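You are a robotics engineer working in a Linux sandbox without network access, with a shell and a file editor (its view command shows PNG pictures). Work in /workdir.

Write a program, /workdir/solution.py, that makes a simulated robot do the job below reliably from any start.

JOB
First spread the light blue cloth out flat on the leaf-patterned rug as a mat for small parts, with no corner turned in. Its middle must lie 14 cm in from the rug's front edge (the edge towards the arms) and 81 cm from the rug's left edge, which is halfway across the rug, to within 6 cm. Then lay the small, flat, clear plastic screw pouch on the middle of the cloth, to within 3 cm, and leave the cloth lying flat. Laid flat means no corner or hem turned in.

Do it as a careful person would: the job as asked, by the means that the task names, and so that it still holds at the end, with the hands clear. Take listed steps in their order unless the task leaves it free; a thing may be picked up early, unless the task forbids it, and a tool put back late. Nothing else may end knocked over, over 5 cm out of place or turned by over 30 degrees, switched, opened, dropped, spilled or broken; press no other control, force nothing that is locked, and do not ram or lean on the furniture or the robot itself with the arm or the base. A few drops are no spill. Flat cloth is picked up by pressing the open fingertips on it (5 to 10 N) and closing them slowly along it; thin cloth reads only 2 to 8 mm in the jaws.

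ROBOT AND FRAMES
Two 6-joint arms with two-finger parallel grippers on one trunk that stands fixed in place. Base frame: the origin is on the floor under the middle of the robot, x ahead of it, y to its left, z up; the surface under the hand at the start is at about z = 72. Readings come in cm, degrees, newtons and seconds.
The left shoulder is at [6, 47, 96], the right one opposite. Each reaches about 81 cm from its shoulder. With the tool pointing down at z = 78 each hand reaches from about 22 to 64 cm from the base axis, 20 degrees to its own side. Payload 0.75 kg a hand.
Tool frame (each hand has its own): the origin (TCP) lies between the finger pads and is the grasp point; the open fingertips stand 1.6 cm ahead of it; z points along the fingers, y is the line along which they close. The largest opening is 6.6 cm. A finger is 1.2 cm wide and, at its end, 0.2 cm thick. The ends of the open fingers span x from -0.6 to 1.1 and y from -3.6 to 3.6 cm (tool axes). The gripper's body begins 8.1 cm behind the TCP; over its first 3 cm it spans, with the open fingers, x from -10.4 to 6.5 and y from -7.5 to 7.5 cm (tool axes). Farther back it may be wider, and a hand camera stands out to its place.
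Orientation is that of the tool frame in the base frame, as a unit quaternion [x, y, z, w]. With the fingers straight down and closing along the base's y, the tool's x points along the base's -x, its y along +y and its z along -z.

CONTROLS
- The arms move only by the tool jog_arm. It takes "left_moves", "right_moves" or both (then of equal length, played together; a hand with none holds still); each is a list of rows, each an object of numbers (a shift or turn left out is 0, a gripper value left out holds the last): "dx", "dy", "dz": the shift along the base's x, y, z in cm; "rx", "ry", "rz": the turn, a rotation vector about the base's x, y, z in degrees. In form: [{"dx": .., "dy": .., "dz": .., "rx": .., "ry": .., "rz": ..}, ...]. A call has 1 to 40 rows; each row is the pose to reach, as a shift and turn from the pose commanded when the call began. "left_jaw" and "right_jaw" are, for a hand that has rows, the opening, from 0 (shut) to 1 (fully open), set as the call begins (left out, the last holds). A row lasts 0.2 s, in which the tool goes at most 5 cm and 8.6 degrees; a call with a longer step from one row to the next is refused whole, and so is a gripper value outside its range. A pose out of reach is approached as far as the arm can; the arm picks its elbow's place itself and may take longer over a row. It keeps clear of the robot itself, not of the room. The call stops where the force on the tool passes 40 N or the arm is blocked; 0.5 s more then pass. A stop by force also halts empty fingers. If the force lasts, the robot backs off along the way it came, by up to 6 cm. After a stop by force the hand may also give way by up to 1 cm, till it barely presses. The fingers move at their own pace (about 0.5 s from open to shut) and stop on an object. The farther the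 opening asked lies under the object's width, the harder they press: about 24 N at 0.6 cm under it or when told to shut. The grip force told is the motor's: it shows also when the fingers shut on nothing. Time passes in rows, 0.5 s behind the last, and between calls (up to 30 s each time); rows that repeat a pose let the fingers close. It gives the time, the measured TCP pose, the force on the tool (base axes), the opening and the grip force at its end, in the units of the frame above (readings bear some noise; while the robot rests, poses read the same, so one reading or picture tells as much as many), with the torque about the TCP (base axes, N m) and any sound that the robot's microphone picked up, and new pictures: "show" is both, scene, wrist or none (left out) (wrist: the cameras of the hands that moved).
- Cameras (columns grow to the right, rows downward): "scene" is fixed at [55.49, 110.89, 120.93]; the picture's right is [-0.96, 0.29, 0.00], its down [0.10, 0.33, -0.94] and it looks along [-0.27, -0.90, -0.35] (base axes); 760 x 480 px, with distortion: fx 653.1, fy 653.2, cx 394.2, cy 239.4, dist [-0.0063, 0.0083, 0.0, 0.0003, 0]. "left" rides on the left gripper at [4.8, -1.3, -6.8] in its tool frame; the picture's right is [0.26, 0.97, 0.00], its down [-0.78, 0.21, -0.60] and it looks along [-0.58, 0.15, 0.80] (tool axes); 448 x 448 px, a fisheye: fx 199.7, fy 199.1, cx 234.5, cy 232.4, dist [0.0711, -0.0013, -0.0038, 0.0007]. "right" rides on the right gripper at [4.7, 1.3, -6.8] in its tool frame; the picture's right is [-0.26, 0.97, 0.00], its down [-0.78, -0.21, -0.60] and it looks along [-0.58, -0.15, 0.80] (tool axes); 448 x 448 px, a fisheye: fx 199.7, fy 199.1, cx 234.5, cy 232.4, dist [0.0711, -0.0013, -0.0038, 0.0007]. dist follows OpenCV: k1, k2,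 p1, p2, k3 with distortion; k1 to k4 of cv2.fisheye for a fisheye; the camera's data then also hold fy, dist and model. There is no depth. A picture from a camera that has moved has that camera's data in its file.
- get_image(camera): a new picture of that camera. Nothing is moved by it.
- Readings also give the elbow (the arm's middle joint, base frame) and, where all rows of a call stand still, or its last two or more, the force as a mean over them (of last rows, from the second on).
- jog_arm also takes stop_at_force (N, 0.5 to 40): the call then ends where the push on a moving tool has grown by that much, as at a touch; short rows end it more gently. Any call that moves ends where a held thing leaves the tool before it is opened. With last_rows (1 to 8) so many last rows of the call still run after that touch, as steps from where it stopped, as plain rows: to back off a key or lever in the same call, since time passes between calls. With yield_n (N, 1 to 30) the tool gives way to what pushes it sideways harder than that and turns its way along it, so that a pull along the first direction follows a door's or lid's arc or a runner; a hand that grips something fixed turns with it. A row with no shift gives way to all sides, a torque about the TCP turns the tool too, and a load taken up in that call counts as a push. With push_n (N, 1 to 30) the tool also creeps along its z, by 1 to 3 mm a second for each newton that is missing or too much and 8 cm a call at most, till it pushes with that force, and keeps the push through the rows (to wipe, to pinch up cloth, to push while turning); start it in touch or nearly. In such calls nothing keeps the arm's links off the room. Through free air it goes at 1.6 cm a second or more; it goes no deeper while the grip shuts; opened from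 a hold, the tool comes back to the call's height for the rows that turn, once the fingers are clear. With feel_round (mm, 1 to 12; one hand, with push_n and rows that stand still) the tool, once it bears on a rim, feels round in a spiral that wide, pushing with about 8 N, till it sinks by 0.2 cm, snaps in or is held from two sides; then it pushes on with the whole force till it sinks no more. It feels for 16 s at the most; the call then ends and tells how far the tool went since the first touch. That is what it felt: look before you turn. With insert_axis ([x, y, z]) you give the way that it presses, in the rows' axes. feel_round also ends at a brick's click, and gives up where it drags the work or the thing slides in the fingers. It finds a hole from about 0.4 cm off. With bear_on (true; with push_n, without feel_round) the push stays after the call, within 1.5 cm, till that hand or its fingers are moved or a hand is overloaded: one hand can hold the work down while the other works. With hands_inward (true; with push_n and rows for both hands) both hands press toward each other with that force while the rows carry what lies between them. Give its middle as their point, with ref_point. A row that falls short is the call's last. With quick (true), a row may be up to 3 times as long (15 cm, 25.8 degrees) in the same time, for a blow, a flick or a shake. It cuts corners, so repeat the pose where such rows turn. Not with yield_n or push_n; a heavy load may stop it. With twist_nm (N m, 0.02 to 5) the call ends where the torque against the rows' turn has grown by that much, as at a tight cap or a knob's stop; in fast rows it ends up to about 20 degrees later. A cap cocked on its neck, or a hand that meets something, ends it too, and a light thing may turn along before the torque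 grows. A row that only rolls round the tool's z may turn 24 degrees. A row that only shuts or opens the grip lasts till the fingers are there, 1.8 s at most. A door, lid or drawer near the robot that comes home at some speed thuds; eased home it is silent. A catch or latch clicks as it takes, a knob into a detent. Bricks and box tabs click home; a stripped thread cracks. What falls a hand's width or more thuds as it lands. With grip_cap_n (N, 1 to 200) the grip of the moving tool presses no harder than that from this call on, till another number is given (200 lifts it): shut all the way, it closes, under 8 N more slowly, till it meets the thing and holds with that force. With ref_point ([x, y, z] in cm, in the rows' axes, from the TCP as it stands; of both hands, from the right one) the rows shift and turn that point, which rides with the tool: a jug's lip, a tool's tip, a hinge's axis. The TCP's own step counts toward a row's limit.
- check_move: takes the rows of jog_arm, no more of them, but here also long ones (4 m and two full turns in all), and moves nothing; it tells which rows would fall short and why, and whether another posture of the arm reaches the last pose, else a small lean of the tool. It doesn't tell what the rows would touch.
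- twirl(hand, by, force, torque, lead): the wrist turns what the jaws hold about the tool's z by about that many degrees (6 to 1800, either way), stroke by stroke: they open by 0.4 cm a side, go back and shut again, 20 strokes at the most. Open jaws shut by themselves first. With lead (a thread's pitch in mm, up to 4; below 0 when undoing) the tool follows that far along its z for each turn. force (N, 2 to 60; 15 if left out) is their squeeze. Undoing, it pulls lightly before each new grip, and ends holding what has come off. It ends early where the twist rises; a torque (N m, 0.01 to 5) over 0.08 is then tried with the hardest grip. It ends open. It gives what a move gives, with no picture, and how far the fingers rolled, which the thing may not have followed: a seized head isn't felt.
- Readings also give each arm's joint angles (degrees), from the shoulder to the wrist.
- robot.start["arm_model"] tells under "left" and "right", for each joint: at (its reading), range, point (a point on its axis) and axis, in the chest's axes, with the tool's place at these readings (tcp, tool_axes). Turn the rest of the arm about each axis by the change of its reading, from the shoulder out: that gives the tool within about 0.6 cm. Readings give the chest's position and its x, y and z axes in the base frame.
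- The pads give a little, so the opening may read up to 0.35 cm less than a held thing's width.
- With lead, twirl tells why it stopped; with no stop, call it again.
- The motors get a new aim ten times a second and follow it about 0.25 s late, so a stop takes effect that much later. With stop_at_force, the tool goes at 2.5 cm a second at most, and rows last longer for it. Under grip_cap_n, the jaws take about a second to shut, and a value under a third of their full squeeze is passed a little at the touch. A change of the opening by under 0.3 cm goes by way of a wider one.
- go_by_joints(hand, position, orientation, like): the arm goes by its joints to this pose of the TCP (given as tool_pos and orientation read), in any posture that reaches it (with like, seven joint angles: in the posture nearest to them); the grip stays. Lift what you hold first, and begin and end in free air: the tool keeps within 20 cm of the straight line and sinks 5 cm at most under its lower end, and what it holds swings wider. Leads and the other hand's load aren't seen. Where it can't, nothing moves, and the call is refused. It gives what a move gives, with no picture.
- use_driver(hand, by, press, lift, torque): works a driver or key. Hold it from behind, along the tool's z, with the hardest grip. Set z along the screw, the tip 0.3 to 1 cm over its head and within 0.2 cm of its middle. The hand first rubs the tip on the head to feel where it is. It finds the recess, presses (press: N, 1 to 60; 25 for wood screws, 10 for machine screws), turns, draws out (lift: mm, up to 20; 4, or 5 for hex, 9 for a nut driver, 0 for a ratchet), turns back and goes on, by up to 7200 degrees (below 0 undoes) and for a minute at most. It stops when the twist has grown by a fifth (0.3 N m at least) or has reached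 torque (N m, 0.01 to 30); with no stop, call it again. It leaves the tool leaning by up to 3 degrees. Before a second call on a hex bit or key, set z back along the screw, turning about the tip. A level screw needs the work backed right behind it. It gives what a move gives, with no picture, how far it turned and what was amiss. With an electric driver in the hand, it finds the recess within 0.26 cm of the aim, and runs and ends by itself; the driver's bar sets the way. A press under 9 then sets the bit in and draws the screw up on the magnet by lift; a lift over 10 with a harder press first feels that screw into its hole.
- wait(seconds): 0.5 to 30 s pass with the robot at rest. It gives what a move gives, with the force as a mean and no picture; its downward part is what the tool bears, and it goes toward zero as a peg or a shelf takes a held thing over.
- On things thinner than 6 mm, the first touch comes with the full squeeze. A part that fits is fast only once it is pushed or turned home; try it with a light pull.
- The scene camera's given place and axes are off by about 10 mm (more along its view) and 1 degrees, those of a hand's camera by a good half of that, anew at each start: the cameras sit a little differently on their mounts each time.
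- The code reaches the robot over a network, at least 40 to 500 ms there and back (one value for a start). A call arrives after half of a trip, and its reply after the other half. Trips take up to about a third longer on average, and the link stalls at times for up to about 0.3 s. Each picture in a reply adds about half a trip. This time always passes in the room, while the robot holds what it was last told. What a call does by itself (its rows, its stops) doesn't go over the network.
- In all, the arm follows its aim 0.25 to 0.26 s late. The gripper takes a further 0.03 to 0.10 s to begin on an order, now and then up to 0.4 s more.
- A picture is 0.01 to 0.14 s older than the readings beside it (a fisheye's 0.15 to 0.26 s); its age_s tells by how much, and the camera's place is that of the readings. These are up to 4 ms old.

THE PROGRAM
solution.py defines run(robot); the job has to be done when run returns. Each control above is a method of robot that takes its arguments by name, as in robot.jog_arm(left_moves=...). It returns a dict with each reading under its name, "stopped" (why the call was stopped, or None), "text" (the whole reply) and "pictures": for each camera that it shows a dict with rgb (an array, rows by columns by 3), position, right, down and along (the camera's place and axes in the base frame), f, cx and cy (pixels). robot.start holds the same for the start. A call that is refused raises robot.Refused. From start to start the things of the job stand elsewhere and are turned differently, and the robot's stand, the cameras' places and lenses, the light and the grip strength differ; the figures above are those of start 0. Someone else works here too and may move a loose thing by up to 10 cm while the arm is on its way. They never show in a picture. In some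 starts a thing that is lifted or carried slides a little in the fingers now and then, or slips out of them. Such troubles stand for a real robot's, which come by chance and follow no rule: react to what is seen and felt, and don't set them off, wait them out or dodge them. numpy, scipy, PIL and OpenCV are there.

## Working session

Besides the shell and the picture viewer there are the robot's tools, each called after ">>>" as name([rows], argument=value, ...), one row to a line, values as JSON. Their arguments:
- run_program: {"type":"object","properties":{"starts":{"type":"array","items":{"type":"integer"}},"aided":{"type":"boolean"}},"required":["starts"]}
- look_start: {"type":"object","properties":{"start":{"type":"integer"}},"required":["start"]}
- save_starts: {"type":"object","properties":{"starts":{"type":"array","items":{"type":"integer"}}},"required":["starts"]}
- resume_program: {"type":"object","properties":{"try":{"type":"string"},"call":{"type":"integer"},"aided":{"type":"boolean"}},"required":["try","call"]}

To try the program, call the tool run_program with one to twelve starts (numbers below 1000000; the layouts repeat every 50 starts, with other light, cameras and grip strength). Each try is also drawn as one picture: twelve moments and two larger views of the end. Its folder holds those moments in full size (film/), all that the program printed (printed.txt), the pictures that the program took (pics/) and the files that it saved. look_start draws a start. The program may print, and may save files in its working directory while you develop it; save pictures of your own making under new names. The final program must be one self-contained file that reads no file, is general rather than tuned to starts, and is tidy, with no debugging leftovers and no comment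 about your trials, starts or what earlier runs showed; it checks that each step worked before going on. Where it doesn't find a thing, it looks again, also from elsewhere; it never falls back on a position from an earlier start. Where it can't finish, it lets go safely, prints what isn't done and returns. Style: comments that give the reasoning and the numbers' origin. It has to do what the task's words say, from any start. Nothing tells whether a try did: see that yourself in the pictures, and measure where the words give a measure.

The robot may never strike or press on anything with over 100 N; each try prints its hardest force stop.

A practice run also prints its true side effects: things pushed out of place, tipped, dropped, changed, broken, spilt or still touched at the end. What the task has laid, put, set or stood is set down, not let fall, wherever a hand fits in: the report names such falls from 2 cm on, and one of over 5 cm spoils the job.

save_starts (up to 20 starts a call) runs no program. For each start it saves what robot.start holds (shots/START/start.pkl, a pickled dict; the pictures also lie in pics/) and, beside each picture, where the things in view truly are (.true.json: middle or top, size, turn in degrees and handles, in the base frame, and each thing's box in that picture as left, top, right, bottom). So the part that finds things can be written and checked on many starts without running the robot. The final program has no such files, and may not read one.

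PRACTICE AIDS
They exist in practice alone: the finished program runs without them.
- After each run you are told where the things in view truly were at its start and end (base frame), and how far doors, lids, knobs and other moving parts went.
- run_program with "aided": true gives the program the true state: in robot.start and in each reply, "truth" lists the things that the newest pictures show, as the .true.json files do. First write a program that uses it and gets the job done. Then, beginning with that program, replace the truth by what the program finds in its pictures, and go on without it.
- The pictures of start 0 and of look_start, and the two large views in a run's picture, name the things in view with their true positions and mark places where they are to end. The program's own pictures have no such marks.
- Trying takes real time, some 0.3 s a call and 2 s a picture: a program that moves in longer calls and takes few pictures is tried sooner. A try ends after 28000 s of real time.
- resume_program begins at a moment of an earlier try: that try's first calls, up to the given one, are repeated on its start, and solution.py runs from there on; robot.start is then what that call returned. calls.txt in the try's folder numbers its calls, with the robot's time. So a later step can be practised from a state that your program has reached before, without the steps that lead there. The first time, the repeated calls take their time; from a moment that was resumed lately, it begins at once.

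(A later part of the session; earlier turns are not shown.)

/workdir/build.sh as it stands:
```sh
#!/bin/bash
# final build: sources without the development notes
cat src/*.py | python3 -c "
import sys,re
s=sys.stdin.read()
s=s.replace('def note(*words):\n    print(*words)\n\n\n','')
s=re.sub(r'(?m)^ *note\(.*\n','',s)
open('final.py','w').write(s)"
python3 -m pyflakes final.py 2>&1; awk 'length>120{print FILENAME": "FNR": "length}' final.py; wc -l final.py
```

```bash
cd /workdir && cat src/f_job.py
```

```text
# ---------------------------------------------------------------- planning a pull on the cloth

TRAIL = 12.0             # pulled by a corner, a square swings into line like a trailer this long
MOST_SKEW = 42           # degrees off its diagonal; past 45 a hem is shoved along itself and crumples


class Pull:
    """A pull by one corner: the fingers' places, a cm apart, and the diagonal's bearing at each."""

    def __init__(self, corner, places, diagonals, lever, cost):
        self.corner, self.places, self.diagonals, self.lever, self.cost = corner, places, diagonals, lever, cost

    def middle(self, step):
        """Where the cloth's middle is by then."""
        return self.places[step] - self.lever * heading(self.diagonals[step])


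def plan_pull(cloth, corner, inset, target, pouch, allowed, step=None):
    """The pull, inset cm inside this corner, that best brings the cloth's middle to the target.

    All pulls made of a curve and then a straight line are played through, and their faults are
    weighed in cm of miss. allowed(places, diagonals) tells where the hand may be; step is the
    rug's edge if the cloth has to climb it first.
    """
    skews = np.linspace(-MOST_SKEW, MOST_SKEW, 15)
    first, second, change = (grid.ravel() for grid in np.meshgrid(skews, skews, np.arange(0, 20, 2)))
    lever = np.linalg.norm(corner - cloth.middle) - inset
    diagonals = [np.full(len(first), bearing(corner - cloth.middle))]
    places = [cloth.middle + lever * heading(diagonals[0])]
    middle, way, done, effort, brush, costs = cloth.middle, 0, 0, 0, 0, []
    for _ in range(60):
        skew = np.select([done < change, done == change], [first, second], way - diagonals[-1])
        climbing = np.False_
        if step is not None:
            # A hem that meets the step under 30 degrees may catch and be rolled under. With the
            # diagonal steered square to the step, both leading hems ride up it at 45.
            off = wrap(bearing(step.inward) - diagonals[-1])
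            climbing = step.depth(middle) < 0.5 + CLOTH_SIDE / math.sqrt(2) * np.abs(np.sin(np.radians(off)))
            skew = np.where(climbing, np.clip(5 * off, -MOST_SKEW, MOST_SKEW), skew)
        way, done = diagonals[-1] + skew, done + ~climbing
        places.append(places[-1] + heading(way))
        diagonals.append(diagonals[-1] + np.degrees(np.sin(np.radians(skew)) / TRAIL))
        middle = places[-1] - lever * heading(diagonals[-1])
        effort = effort + 0.01 + 0.05 * np.radians(skew) ** 2 + 100 * ~allowed(places[-1], diagonals[-1])
        if pouch is not None:
            off = np.abs([((pouch.middle - middle) * heading(diagonals[-1] + side)).sum(-1) for side in (-45, 45)])
            room = np.hypot(*np.maximum(off - CLOTH_SIDE / 2, 0)) - POUCH_RADIUS
            brush = np.maximum(brush, 1.0 - room)
        costs.append(np.linalg.norm(middle - target, axis=1) + effort + 1.5 * brush)
    steps, best = np.unravel_index(np.argmin(costs), np.shape(costs))
    return Pull(corner, np.array(places)[:steps + 2, best], np.array(diagonals)[:steps + 2, best], lever, np.min(costs))


# ---------------------------------------------------------------- the job

GOAL_INWARD, GOAL_FROM_END = 14.0, 81.0      # the cloth's middle on the rug (task)
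CLOTH_WITHIN, POUCH_WITHIN = 5.0, 2.4        # the task's 6 and 3 cm, less what the pictures may be off
AIM_SHORT = 2.0          # of those 6 cm, spent on keeping the leading corner within the arm's reach
FREE_DEPTH = 22.0        # the mat's own depth into the rug: beyond it things may stand or overhang
MOST_LEAN = 38           # any more and the hand's camera meets the table
PINCH_INSET = 2.4        # from a corner to the pinch, along the diagonal
PINCH_GAP = 2.2          # leaves each fingertip well inside the hem there
SLIDE_INSET = 1.4        # shut fingertips need less room, and flatten more near the corner's tip
LIFT = 1.8               # clears the rug's edge despite the sag; a cloth raised high folds at its sides
BENCH_STRIP = 27.0       # from the bench's front edge to the rug's, as measured in pictures
RIPPLE, FOLD = 0.9, 1.7  # cm missing from a side: past a picture's error, and the smallest flap's

# Views for the calibration: cm beyond the rug's edge, left of the shoulder and over the bench, yaw
# and lean. A joint's error shows only if that joint moves, hence the spread. The two turned by 80
# degrees also show the rug's ends, and the last one the fingertips against the white bench.
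SURVEY = ((-8, 30, 28, 80, 0), (-4, 32, 12, 0, 15), (8, 12, 9, 0, 32), (-2, 7, 12, -60, 0),
          (-6, -25, 26, -80, 0), (-6, -13, 14, 45, 0), (-14, -5, 22, 0, 0), (-12, 10, 7, 0, 0))


def body_ahead(lean):
    """How far the gripper's body stands out beyond the fingertips: 10.7 cm, from 9.7 cm up (task)."""
    return heading(lean) @ [10.7, -9.7]


class Job:
    def __init__(self, robot):
        self.robot, self.arm = robot, Arm(robot, 'right')
        self.shoulder = self.arm.model.shoulder[:2]
        self.edge = self.white = self.goal = self.reach = self.cloth = self.pouch = None
        self.holding = False

    # ------------------------------------------------------------ getting about

    def most_lean(self, xy):
        """The most lean that leaves the wrist bent by 12 degrees, with the fingertips at xy.

        By the arm's model the hand comes in line with the forearm at 0.8 degrees of lean for each
        cm beyond 9.5 from the shoulder. There the wrist would have to spin to follow sideways.
        """
        return np.clip(0.8 * (np.linalg.norm(xy - self.shoulder, axis=-1) - 19), 0, MOST_LEAN)

    def hand(self, xy, yaw, lean):
        """The tool's axes with this lean, or with as much of it as the wrist allows at xy."""
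        return attitude(yaw, min(lean, self.most_lean(xy)))

    def lean_for(self, xy, yaw):
        """The least lean with which the hand gets there and stays in free room; None if none.

        Near full stretch the joints' friction reads as almost the 40 N that stop the arm, so 5 cm
        of reach are kept in hand for as long as more lean can buy them.
        """
        tips, most = np.r_[xy, self.edge.height(xy) + 1], self.most_lean(xy)
        for lean in np.linspace(0, most, 9):
            front = self.edge.depth(xy + body_ahead(lean) * heading(yaw))
            if front < FREE_DEPTH and self.arm.reaches(tips, attitude(yaw, lean), 5 if lean < most else 0.5):
                return lean
        return None

    def may_go(self, xy, yaw, spare):
        """For many places at once, roughly: whether lean_for finds a lean, also spare cm farther."""
        askew = [0, 20, 35, 50, 70, 90]
        self.reach = self.reach or [self.farthest(angle) for angle in askew]
        distance = np.linalg.norm(xy - self.shoulder, axis=-1)
        limit = np.interp(np.abs(wrap(yaw - bearing(xy - self.shoulder))), askew, self.reach, right=0)
        front = self.edge.depth(xy) + body_ahead(self.most_lean(xy))
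        return (front + spare < FREE_DEPTH) & (distance > 20) & (distance + spare < limit)

    def farthest(self, askew):
        """How far from the shoulder the fingertips get on the rug, the hand turned askew to the arm."""
        near, far = 35.0, 85.0
        for _ in range(8):
            out = (near + far) / 2
            xy = self.shoulder + [out, 0]
            reached = self.arm.reaches(np.r_[xy, RUG_Z + 1], self.hand(xy, askew, MOST_LEAN), 0.8)
            near, far = (out, far) if reached else (near, out)
        return near

    def view_from(self, xy, z, yaw=0, lean=0):
        """A picture with the fingertips there, or as near to it as the arm's reach allows."""
        xy, axes = np.array(xy, float), attitude(yaw, lean)
        for _ in range(15):
            if self.arm.reaches(np.r_[xy, z], axes, margin=2):
                break
            xy -= 2 * heading(bearing(xy - self.shoulder))
        self.arm.go(np.r_[xy, z], axes, rest=2, jaw=FULL_OPENING)
        return self.arm.look()

    def view_over(self, xy, height):
        """A picture of what lies round xy, out to about two thirds of the fingertips' height.

        The camera sees freely from 21 degrees behind the tool's axis to the fingertips, 25 ahead
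        of it, and xy is brought to the middle of that. Over the rug the hand leans, which keeps it
        within reach and short of what stands there.
        """
        lean = np.clip(1.5 * self.edge.depth(xy), 0, 22)
        stand = xy + (4.5 - 0.023 * height * lean) * self.edge.inward + 1.5 * self.edge.left
        return self.view_from(stand, RUG_Z + height, 0, lean)

    def surface(self, xy):
        """Height of what the fingertips will meet at xy."""
        on_cloth = self.cloth is not None and self.cloth.inside(xy) > 0
        return self.edge.height(xy) + CLOTH_THICKNESS * on_cloth

    def hover(self, xy, yaw, lean, jaw):
        """Bring the fingertips 3.5 cm over xy; far into the rug from behind, under any overhang."""
        behind = xy - np.clip(self.edge.depth(xy) - 12, 0, None) * self.edge.inward
        path = [(np.r_[place, self.surface(xy) + height], self.hand(place, yaw, lean))
                for place, height in ((behind, 8), (xy, 3.5))]
        return self.arm.follow(path, step=2, rest=2, jaw=jaw)

    def touch(self, xy, force):
        """Set the hovering fingertips down at xy. Returns whether they met the surface there."""
        arm, surface = self.arm, self.surface(xy)
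        # The sideways lag changes as the arm begins to sink, so it is worked off on the way down.
        for height in (2.0, 0.7):
            arm.nudge(min(surface + height - arm.lowest(), 0) * UP)
            arm.centre(xy, 0.25 if height > 1 else 0.5)
        return arm.press(force, surface)

    def let_go(self, opening):
        """Set what is held down where the hand is, and open slowly with a light push."""
        arm = self.arm
        arm.press(4, self.surface(arm.tips()[0][:2]))
        for part in np.linspace(arm.opening(), min(opening, FULL_OPENING), 4)[1:]:
            arm.set_jaw(part)
        self.holding = False

    def back_off(self):
        """Off the table, then back and up, clear of whatever stands or overhangs ahead."""
        arm = self.arm
        if arm.lowest() < RUG_Z + 1.5:
            arm.rise(RUG_Z + 2 - arm.lowest())
        tips, axes = arm.tips()
        xy = tips[:2] - np.clip(self.edge.depth(tips) - 8, 0, 8) * self.edge.inward
        yaw = bearing(axes[:2, 1]) - 90
        lean = math.degrees(math.asin(axes[:2, 2] @ heading(yaw)))
        arm.go(np.r_[xy, max(tips[2], RUG_Z + 8)], self.hand(xy, yaw, lean), step=1.5, rest=0)

    def withdraw(self):
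        """End with the hand empty and well clear of the table."""
        if self.holding:
            self.let_go(self.arm.opening() + 1.5)
        if self.edge is not None:
            self.back_off()
        self.arm.go(np.r_[self.shoulder + [28, 0], BENCH_Z + 24], attitude())

    # ------------------------------------------------------------ survey

    def park_other_arm(self):
        """Draw the left hand in to its own side; all of the work lies within the right one's reach."""
        other = Arm(self.robot, 'left')
        other.go(other.model.shoulder + [26, -7, 9], attitude())

    def find_rug(self):
        """Look down from high up, at several places if need be, for the rug's front edge."""
        views = []
        for ahead, left in ((39, 15), (32, 0), (46, 0)):
            views.append(self.view_from(self.shoulder + [ahead, left], BENCH_Z + 29))
            self.edge = find_edge(views)
            if self.edge is not None:
                return views
        raise Unfinished('the rug was not found')

    def calibrate(self, views):
        """Add views of the rug's pattern, and learn the arm's errors from how they disagree."""
        arm, side = self.arm, self.shoulder[1]
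        front = self.edge.place(side, 0)[0]
        sheet = Sheet((front + 4, side - 23), (front + 28, side + 57), RUG_Z, 0.15)
        for shift in (0, -4):
            for x, y, z, yaw, lean in SURVEY:
                views.append(self.view_from((front + x, side + y + shift), BENCH_Z + z, yaw, lean))
            tips = [(views[-1], sign, find_tip(views[-1], sign)) for sign in (-1, 1)]
            tips = [tip for tip in tips if tip[2] is not None]
            # Errors of 6 degrees put a mark up to 10 cm out; the first fit leaves well under 1.5.
            for reach in (10, 1.5):
                pairs = pattern_pairs(views, sheet, reach)
                if len(pairs) < 5:
                    break
                miss = fit_errors(arm.model, views, pairs, tips)
                arm.calibrated = True
            else:
                note('cal', len(tips), len(pairs), miss, arm.model.errors)
                if miss < 0.5:       # marks are placed to a fraction of a pixel
                    return
        raise Unfinished("the arm could not be calibrated on the rug's pattern")

    def survey(self):
        """Work out where the cloth is to lie, and where it and the pouch are, if they show."""
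        views = self.find_rug()
        self.calibrate(views)
        for view in views:
            view.update()
        self.edge = find_edge(views) or self.edge
        self.white = bench_white(views, self.edge)
        # The place is halfway across, so either end gives it; if they disagree, the task names the left.
        ends = [self.rug_end(views, sign) for sign in (1, -1)]
        note('ends', ends)
        middles = [end - sign * GOAL_FROM_END for end, sign in zip(ends, (1, -1)) if end is not None]
        if not middles:
            raise Unfinished("the rug's side edges were not found")
        along = np.mean(middles) if np.ptp(middles) < 5 else middles[0]
        self.goal = self.edge.place(along, GOAL_INWARD)
        note('goal', self.goal)
        for view in reversed(views):
            self.pouch = self.pouch or find_pouch(view, view.place[:2], 35, BENCH_Z, self.white)
            cloth = find_cloth(view, BENCH_Z + CLOTH_THICKNESS)
            if self.cloth is None or cloth is not None and cloth.whole and not self.cloth.whole:
                self.cloth = cloth

    def rug_end(self, views, sign):
        """Where the rug ends to the left (1) or right (-1), from these views or from new ones."""
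        for view in sorted(views, key=lambda view: -sign * view.place[1] - view.place[2])[:2]:
            end = find_rug_end(view, self.edge, sign)
            if end is not None:
                return end
        for yaw in (85, 60):
            xy = self.edge.place(self.shoulder[1] + 30 * sign, -10)
            end = find_rug_end(self.view_from(xy, BENCH_Z + 26, sign * yaw, 28), self.edge, sign)
            if end is not None:
                return end
        return None

    # ------------------------------------------------------------ the cloth

    def see_cloth(self, guess):
        """The whole cloth, seen from above; it is looked for round the guess, then farther off."""
< truncated lines 284-299 >
..., []
        pouch = self.pouch if self.pouch is not None and cloth.inside(self.pouch.middle) < 0 else None
        for corner in corners:
            # Pinching fingers close across the diagonal and turn with it; up to 10 degrees of that
            # are given up for reach. Sliding ones just face away from the shoulder.
            diagonal = bearing(corner - cloth.middle)
            off = wrap(diagonal - outward, 180)
            twist = outward + off - np.clip(off, -10, 10) - diagonal

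            def yaw(diagonals, twist=twist):
                return diagonals + twist if pinching else np.full_like(diagonals, outward)

            # After a pinch, the corner's tip beyond it has to be within reach too.
            inset, spare = (PINCH_INSET, 1.6) if pinching else (SLIDE_INSET, 0)
            pull = plan_pull(cloth, corner, inset, target, pouch,
                             lambda places, diagonals: self.may_go(places, yaw(diagonals), spare),
                             self.edge if pinching else None)
            choices.append((pull, yaw(pull.diagonals)))
        for pull, yaws in sorted(choices, key=lambda choice: choice[0].cost):
            gain = np.linalg.norm(cloth.middle - target) - np.linalg.norm(pull.middle(-1) - target)
            if gain > 1 and pull.cost < 100:
                leans = [self.lean_for(xy, yaw) for xy, yaw in zip(pull.places[::-3], yaws[::-3])]
                note('pull', pinching, pull.corner, round(pull.cost, 1), len(pull.places), pull.places[-1], pull.diagonals[[0, -1]], yaws[[0, -1]], leans)
                if None not in leans:
                    return pull, yaws, max(leans)
        return None

    def pinch(self, pull, yaw, lean):
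        """Pinch up the pull's corner. Returns False, with the jaws still open, if it has moved."""
        arm, cloth, xy = self.arm, self.cloth, pull.places[0]
        self.hover(xy, yaw, lean, PINCH_GAP)
        close = find_cloth(arm.look(), self.surface(xy), near=xy)
        near = [] if close is None else close.outline[np.linalg.norm(close.outline - pull.corner, axis=1) < 4]
        if not len(near):
            return False
        shift = near[np.argmax(near @ heading(pull.diagonals[0]))] - pull.corner
        note('corner shift', shift)
        if np.linalg.norm(shift) > 1.2 or not self.touch(xy + shift, 5):
            return False
        if not cloth.still_there(arm.look(), xy, self.surface(xy)):
            return False
        for part in (0.6, 0.3, 0, 0):
            arm.set_jaw(part * PINCH_GAP)
        self.holding = True
        return True

    def holds_cloth(self):
        """Whether there is blue right at the raised fingertips; the cloth is too thin to feel."""
        view = self.arm.look()
        spots = view.tool_pixels([TIP_MIDDLE + [x, y, 0.3] for x in (1.0, 1.4) for y in (-0.4, 0, 0.4)])
        blue = blueness(view.rgb[tuple(spots.round().astype(int).T[::-1])].astype(float))
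        note('holds', blue)
        return np.mean(blue > CLOTH_BLUE) > 0.6

    def drag_cloth(self, target):
        """Draw the cloth on to the rug by one raised corner, so that the rest stays spread.

        Returns where its middle should be now, and where the corner was let go (None if untouched).
        """
        arm, cloth = self.arm, self.cloth
        choice = self.choose_pull([max(cloth.corners, key=(target - cloth.middle).dot)], target, pinching=True)
        if choice is None:
            raise Unfinished('the cloth cannot be drawn towards its place')
        pull, yaws, lean = choice
        if not self.pinch(pull, yaws[0], lean):
            self.back_off()
            return self.cloth.middle, None
        # The corner sinks less than half as fast as it advances, which lays the cloth down taut.
        last, path = len(pull.places) - 1, []
        for k, (xy, yaw) in enumerate(zip(pull.places, yaws)):
            axes, lift = self.hand(xy, yaw, lean), min(LIFT, 1.2 + 0.4 * k, 0.9 + 0.4 * (last - k))
            path.append((np.r_[xy, RUG_Z + CLOTH_THICKNESS + dip(axes) + lift], axes))
        arm.rise(0.8)
        done = 0
        for mark in [*range(6, last - 3, 7), last]:
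            stopped = arm.follow(path[mark:done:-2][::-1], step=0.8)
            if not self.holds_cloth():
                note('lost the cloth')
                self.holding = False
                break
            done = mark
            if stopped:
                break
        if self.holding:
            # Opening a cm wider than the pinch began spreads its fold again.
            self.let_go(PINCH_GAP + 1)
        self.back_off()
        return pull.middle(done), pull.places[done] if done else None

    def slide(self, places, yaw, lean, force):
        """Press the shut fingertips on the cloth and draw them through these places.

        They grip it better than the rug does, so it follows, and lies taut behind them.
        """
        self.hover(places[0], yaw, lean, 0)
        if self.touch(places[0], force):
            self.arm.sweep([(xy - places[0], self.hand(xy, yaw, lean)) for xy in places[:0:-2][::-1]])
        self.back_off()

    def square_up(self, target):
        """Slide the cloth's rear corner straight back, as far as the bench allows.

        That turns the opposite corner towards the rug, and leaves it room to turn the rest of the
        way. Returns whether there was need and room for it.
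        """
        cloth, edge = self.cloth, self.edge
        corner = min(cloth.corners, key=(target - cloth.middle).dot)
        diagonal = bearing(corner - cloth.middle)
        start = corner - SLIDE_INSET * heading(diagonal)
        length = min(edge.depth(start) + BENCH_STRIP - SLIDE_INSET - 0.5, 7)
        if length < 3 or not 15 < abs(wrap(diagonal - bearing(-edge.inward))) < 55:
            return False
        note('square', start, length, diagonal)
        # Leaning back gains 3 cm before the arm, keeping clear of its own stand, ends the stroke.
        self.slide(start - np.outer(np.linspace(0, length, 7), edge.inward), 0, -15, 4)
        return True

    def slide_cloth(self, corners, target):
        """Slide the cloth towards the target. Returns where its middle should be, None if no way."""
        choice = self.choose_pull(corners, target, pinching=False)
        if choice is None:
            return None
        # On a long way the joints' friction takes up to 5 N off the push.
        pull, yaws, lean = choice
        self.slide(pull.places, yaws[0], lean, 8)
        return pull.middle(-1)

    def pat_corner(self, near):
        """Stroke down the low tent that a pinch leaves in its corner."""
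        cloth = self.cloth
        corner = cloth.corners[np.argmin(np.linalg.norm(cloth.corners - near, axis=1))]
        places = corner - np.outer([SLIDE_INSET, SLIDE_INSET - 0.7], heading(bearing(corner - cloth.middle)))
        yaw = bearing(corner - self.shoulder)
        lean = self.lean_for(places[0], yaw)
        note('pat', places[0], lean)
        if lean is not None:
            self.slide(places, yaw, lean, 3)

    def smooth_cloth(self):
        """Slide the cloth away from its worst corner; returns where its middle should be.

        That draws ripples out, and a flap that lies under it stays put on the rug and unrolls;
        8 cm are twice the depth of the flap that the rug's edge can make.
        """
        cloth = self.cloth
        for worst in np.argsort(-cloth.bare):
            corner = cloth.corners[worst - 2]
            middle = self.slide_cloth([corner], cloth.middle + 8 * heading(bearing(corner - cloth.middle)))
            if middle is not None:
                return middle
        raise Unfinished('the cloth cannot be smoothed')

    def spread_cloth(self):
        """Look at the cloth and mend what is amiss, till it lies flat in its place."""
        target = self.goal - AIM_SHORT * self.edge.inward
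        guess, pinched, smoothed = self.goal if self.cloth is None else self.cloth.middle, None, 0
        for looks in range(20):
            cloth = self.see_cloth(guess)
            guess, miss = cloth.middle, np.linalg.norm(cloth.middle - self.goal)
            if self.edge.depth(cloth.middle) < CLOTH_SIDE / 4:      # its hems have yet to climb the rug
                if looks > 1 or not self.square_up(target):
                    guess, pinched = self.drag_cloth(target)
                continue
            if pinched is not None:
                self.pat_corner(pinched)
                pinched = None
                continue
            # The place comes before the folds, so that smoothing cannot walk the cloth into other things.
            guess = self.slide_cloth(cloth.corners, target) if miss > 2 * AIM_SHORT else None
            if guess is not None:
                continue
            if miss > CLOTH_WITHIN:
                raise Unfinished('the cloth cannot be brought to its place')
            if cloth.shortfall < (RIPPLE if smoothed < 2 else FOLD):
                return
            if smoothed == 5:
                raise Unfinished('a corner or hem of the cloth stays turned in')
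            guess, smoothed = self.smooth_cloth(), smoothed + 1
        raise Unfinished('the cloth does not come to lie flat in its place')

    # ------------------------------------------------------------ the pouch

    def see_pouch(self, guess):
        """The pouch, seen from above; it is looked for at the guess, then all over bench and rug."""
        places = [] if guess is None else [(guess, 14), (guess - 6 * self.edge.inward, 20)]
        places += [(self.edge.place(self.shoulder[1] + left, inward), 22) for left, inward in
                   ((0, -16), (-18, -16), (18, -16), (-18, -4), (0, 6), (18, 6), (36, -14))]
        for xy, height in places:
            pouch = find_pouch(self.view_over(xy, height), xy, 30, self.surface(xy), self.white)
            if pouch is not None:
                note('pouch', vars(pouch))
                self.pouch = pouch
                return pouch
        raise Unfinished('the pouch was not found')

    def pouch_at_fingers(self, z):
        """The pouch if it is near the fingers, which hide some of it, at height z; else None."""
        return find_pouch(self.arm.look(), self.arm.tips()[0][:2], 10, z, self.white, misfit=2.5)

    def holds_pouch(self):
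        """Whether the jaws stand at the pouch's width or length, give or take what its film yields."""
        return POUCH_WIDTH - 1.5 < self.arm.opening() < 2 * POUCH_RADIUS - 1

    def grasp_pouch(self, lean_wanted):
        """Take the pouch across its width. Returns the hand's yaw and lean, None if it has not."""
        arm, pouch = self.arm, self.pouch
        outward, surface = bearing(pouch.middle - self.shoulder), self.surface(pouch.middle)
        # If its width lies along the arm, the hand may not reach that way round and takes its length.
        for yaw in (outward + wrap(pouch.yaw - outward, 180), outward + wrap(pouch.yaw - outward, 90)):
            lean = self.lean_for(pouch.middle, yaw)
            if lean is not None:
                break
        else:
            raise Unfinished('the pouch is out of reach')
        # The nearer the lean is now to the one needed over the cloth, the less the pouch is tilted.
        lean = min(max(lean, lean_wanted), self.most_lean(pouch.middle))
        self.hover(pouch.middle, yaw, lean, FULL_OPENING)
        close = self.pouch_at_fingers(surface)
        # Two pictures of it agree to well within 1.5 cm and 8 degrees, unless someone has moved it.
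        if close is None or np.linalg.norm(close.middle - pouch.middle) > 1.5:
            return None
        if abs(wrap(close.yaw - pouch.yaw, 90)) > 8 or not self.touch(close.middle, 3):
            return None
        close = self.pouch_at_fingers(surface)
        if close is None or np.linalg.norm(close.middle - arm.tips()[0][:2]) > 1.5:
            return None
        arm.set_jaw(0, rows=6, grip_cap_n=12)       # ample for its few grams, and gentle on the film
        arm.rise(1.3)
        self.holding = self.holds_pouch()
        return (yaw, lean) if self.holding else None

    def carry_pouch(self, target, held, wanted):
        """Carry the pouch low over the table, turning from one yaw and lean to the other, and lay it.

        Returns where it should lie now, also if it has slipped out on the way.
        """
        arm, start = self.arm, self.arm.tips()[0][:2]
        count = max(2, math.ceil(np.linalg.norm(target - start) / 9))
        for part in np.arange(1, count + 1) / count:
            xy = start + part * (target - start)
            yaw, lean = np.add(held, min(1, 1.5 * part) * np.subtract(wanted, held))
            lean = min(lean, self.most_lean(xy))
            tilt = POUCH_LENGTH / 2 * math.sin(math.radians(abs(lean - held[1])))
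            stopped = arm.go(np.r_[xy, RUG_Z + 1.7 + tilt + arm.sag(xy)], attitude(yaw, lean), step=1.2)
            self.holding = self.holds_pouch()
            if stopped or not self.holding:
                break
        else:
            # It may have slid in the fingers: it is the pouch that has to come to the target.
            close = self.pouch_at_fingers(arm.lowest())
            arm.centre(target if close is None else target - (close.middle - arm.tips()[0][:2]), 0.6)
        if self.holding:
            self.let_go(arm.opening() + 1.2)
        return arm.tips()[0][:2]

    def lay_pouch(self):
        """Lay the pouch on the cloth's middle. Returns whether that took a grasp."""
        guess = None if self.pouch is None else self.pouch.middle
        for tries in range(8):
            pouch, target = self.see_pouch(guess), self.cloth.middle
            if np.linalg.norm(pouch.middle - target) < POUCH_WITHIN:
                return tries > 0
            yaw = bearing(target - self.shoulder)
            lean = self.lean_for(target, yaw)
            if lean is None:
                raise Unfinished("the cloth's middle is out of reach")
            held = self.grasp_pouch(lean)
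            guess = pouch.middle if held is None else self.carry_pouch(target, held, (yaw, lean))
            self.back_off()
        raise Unfinished('the pouch does not lie on the middle of the cloth')


def run(robot):
    job = Job(robot)
    left = 'the cloth is not spread in its place and the pouch not laid on it'
    try:
        job.park_other_arm()
        job.survey()
        # Laying the pouch may disturb the cloth, so both are checked again till neither needs a touch.
        for _ in range(3):
            job.spread_cloth()
            left = 'the pouch may not lie on the middle of a flat cloth'
            if not job.lay_pouch():
                break
        else:
            raise Unfinished('cloth and pouch do not stay in their places')
        print('Done: the cloth lies flat on the rug, with the pouch on its middle.')
    except (Unfinished, robot.Refused) as why:
        print(f'Not done: {left} ({why}).')
    finally:
        job.withdraw()
```

```bash
cd /workdir && sed -n 278,304p src/f_job.py; cat exp/dbg.py | head -60; cat tools/ends.py
```

```text
        return None

    # ------------------------------------------------------------ the cloth

    def see_cloth(self, guess):
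        """The whole cloth, seen from above; it is looked for round the guess, then farther off."""
        for shift in ((0, 0), (0, 0), (3, 0), (-3, 0), (0, 14), (0, -14), (-16, 10), (-16, -14)):
            xy = guess + shift
            view = self.view_over(xy, 20)
            self.pouch = find_pouch(view, xy, 30, self.edge.height(xy), self.white) or self.pouch
            cloth = find_cloth(view, self.edge.height(xy) + CLOTH_THICKNESS)
            if cloth is not None and cloth.whole:
                note('SEEN', cloth.middle, round(cloth.area), round(cloth.shortfall, 1), cloth.bare)
                self.cloth = cloth
                return cloth
            if cloth is not None:
                guess = cloth.middle
        raise Unfinished('the cloth was not found')

    def choose_pull(self, corners, target, pinching):
        """The best pull by one of these corners, with the hand's yaws and lean; None if none helps."""
        cloth, outward, choices = self.cloth, bearing(target - self.shoulder), []
        pouch = self.pouch if self.pouch is not None and cloth.inside(self.pouch.middle) < 0 else None
        for corner in corners:
            # Pinching fingers close across the diagonal and turn with it; up to 10 degrees of that
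            # are given up for reach. Sliding ones just face away from the shoulder.
            diagonal = bearing(corner - cloth.middle)

# ---- development only
import pickle, traceback
LOG = open('log.txt', 'w', buffering=1); SHOTS = []
np.set_printoptions(suppress=True, precision=2, linewidth=200, legacy='1.25')
def note(*a): print(*a, file=LOG)
def dump(): pickle.dump(SHOTS, open('shots.pkl', 'wb'))
_look, _play = Arm.look, Arm.play
TRUTH = {}
def look(self):
    r = self.robot.get_image(camera=self.side); p = r['pictures'][self.side]
    SHOTS.append(dict(picture=p, joints=self.joints(), opening=self.opening(), errors=self.model.errors.copy(), calibrated=self.calibrated, truth=r.get('truth'), side=self.side))
    out = f'    shot {len(SHOTS) - 1}'
    for t in r.get('truth') or []:
        TRUTH[t['name']] = t
        if t['name'] == 'microfibre cloth':
            c = np.array(t['corners']); out += f" TRUE cloth {t['centre']} top {t['top_z']} sides {np.linalg.norm(c - np.roll(c, 1, 0), axis=1).round(1)} z {c[:, 2]}"
        if t['name'] == 'screw bag': out += f" TRUE bag {t['centre']} yaw {t['yaw']} tilt {t['tilt']}"
    note(out)
    return View(p, self.joints(), self.opening(), self)
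def play(self, poses, **o):
    t = {k: round(float(v), 1) for k, v in o.items()}; r = _play(self, poses, **o); p, a = self.tips(); rp, ra = self.read_pose()
    note(f"    t={self.reply['time']:.0f} n={len(poses)} tips={p} low={self.lowest():.2f} lean={np.degrees(np.arccos(min(1,-a[2,2]))):.0f} roll={np.degrees(np.arcsin(a[2,1])):.1f} yaw={bearing(a[:2,1])-90:.0f} lag={rp-self.aim[0]} F={np.array(self.reading('ft_force'))} w={self.opening()} j={self.joints()[3]:.0f}/{self.joints()[4]:.0f} {t or ''} {r or ''}")
    extra = [l for l in self.reply['text'].split('\n') if not l.startswith(('left_', 'right_', 'time', 'chest', 'right joints', 'left joints', 'stop', 'pictures'))]
    if extra: note('    TEXT', extra)
    return r
Arm.look, Arm.play = look, play
def variant(robot, table):
    for st, v in table.items():
        d = pickle.load(open(f'/workdir/shots/{st}/start.pkl', 'rb'))
        if d['right_tool_pos'] == list(robot.start['right_tool_pos']): note('VARIANT', v); globals().update(v); return v
_run = run
VARIANTS = {}
def run(robot):
    pickle.dump(robot.start, open('start.pkl', 'wb'))
    variant(robot, VARIANTS)
    try: _run(robot)
    except Exception:
        note(traceback.format_exc()); print('CRASH', traceback.format_exc()[-300:])
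    finally:
        dump()
        if QUIET and JOBS:
            a = JOBS[0].arm; a.go(np.r_[JOBS[0].shoulder + [30, 0], 88], attitude()); a.go(np.r_[JOBS[0].shoulder + [24, 0], 78], attitude(0, -25))
_lg = Job.let_go
def let_go(self, opening): _lg(self, opening); self.arm.look()
Job.let_go = let_go
QUIET = True; JOBS = []; _init = Job.__init__
def init(self, robot): _init(self, robot); JOBS.append(self)
Job.__init__ = init

ONLY_DRAG = False
_pat = Job.pat_corner
def pat(self, near):
    if ONLY_DRAG: raise Unfinished('x')
    return _pat(self, near)
Job.pat_corner = pat
_paf = Job.pouch_at_fingers
def paf(self, z):
    p = _paf(self, z); note('close', p and vars(p)); return p
Job.pouch_at_fingers = paf
import sys,glob,pickle,cv2,numpy as np
ims=[]
for d in sorted(sum([glob.glob(f'runs/{a}*') for a in sys.argv[1:]],[])):
    fs=sorted(glob.glob(d+'/pics/*right.png'))
    im=cv2.imread(fs[-1]); im=cv2.resize(im[60:300,100:340],(400,400),interpolation=cv2.INTER_CUBIC)
    im=np.clip(im*1.4,0,255).astype(np.uint8)
    cv2.putText(im,d[5:],(5,20),0,0.6,(0,255,255),2); ims.append(im)
while len(ims)%4: ims.append(ims[0]*0)
cv2.imwrite('/tmp/ends.png',np.vstack([np.hstack(ims[i:i+4]) for i in range(0,len(ims),4)]))
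```

```bash
cd /workdir && cp -r src src_v4 && ./build.sh; cp final.py solution.py; grep -n "note\b\|truth\|open(\|pickle\|start [0-9]\|trial" solution.py; python3 -c "
import ast,sys
src=open('solution.py').read(); t=ast.parse(src)
names={n.id for n in ast.walk(t) if isinstance(n,ast.Name) and isinstance(n.ctx,ast.Load)}|{n.attr for n in ast.walk(t) if isinstance(n,ast.Attribute)}
for n in ast.walk(t):
    if isinstance(n,(ast.FunctionDef,ast.ClassDef)) and n.name not in names and not n.name.startswith('__'): print('unused',n.name)
for n in t.body:
    if isinstance(n,ast.Assign):
        for x in ast.walk(n.targets[0]):
            if isinstance(x,ast.Name) and x.id not in names: print('unused const',x.id)
"; ls runs | tail -5
```

```text
python3.13: No module named pyflakes
1246 final.py
031_start25
031_start27
031_start28
031_start32
031_start39
```

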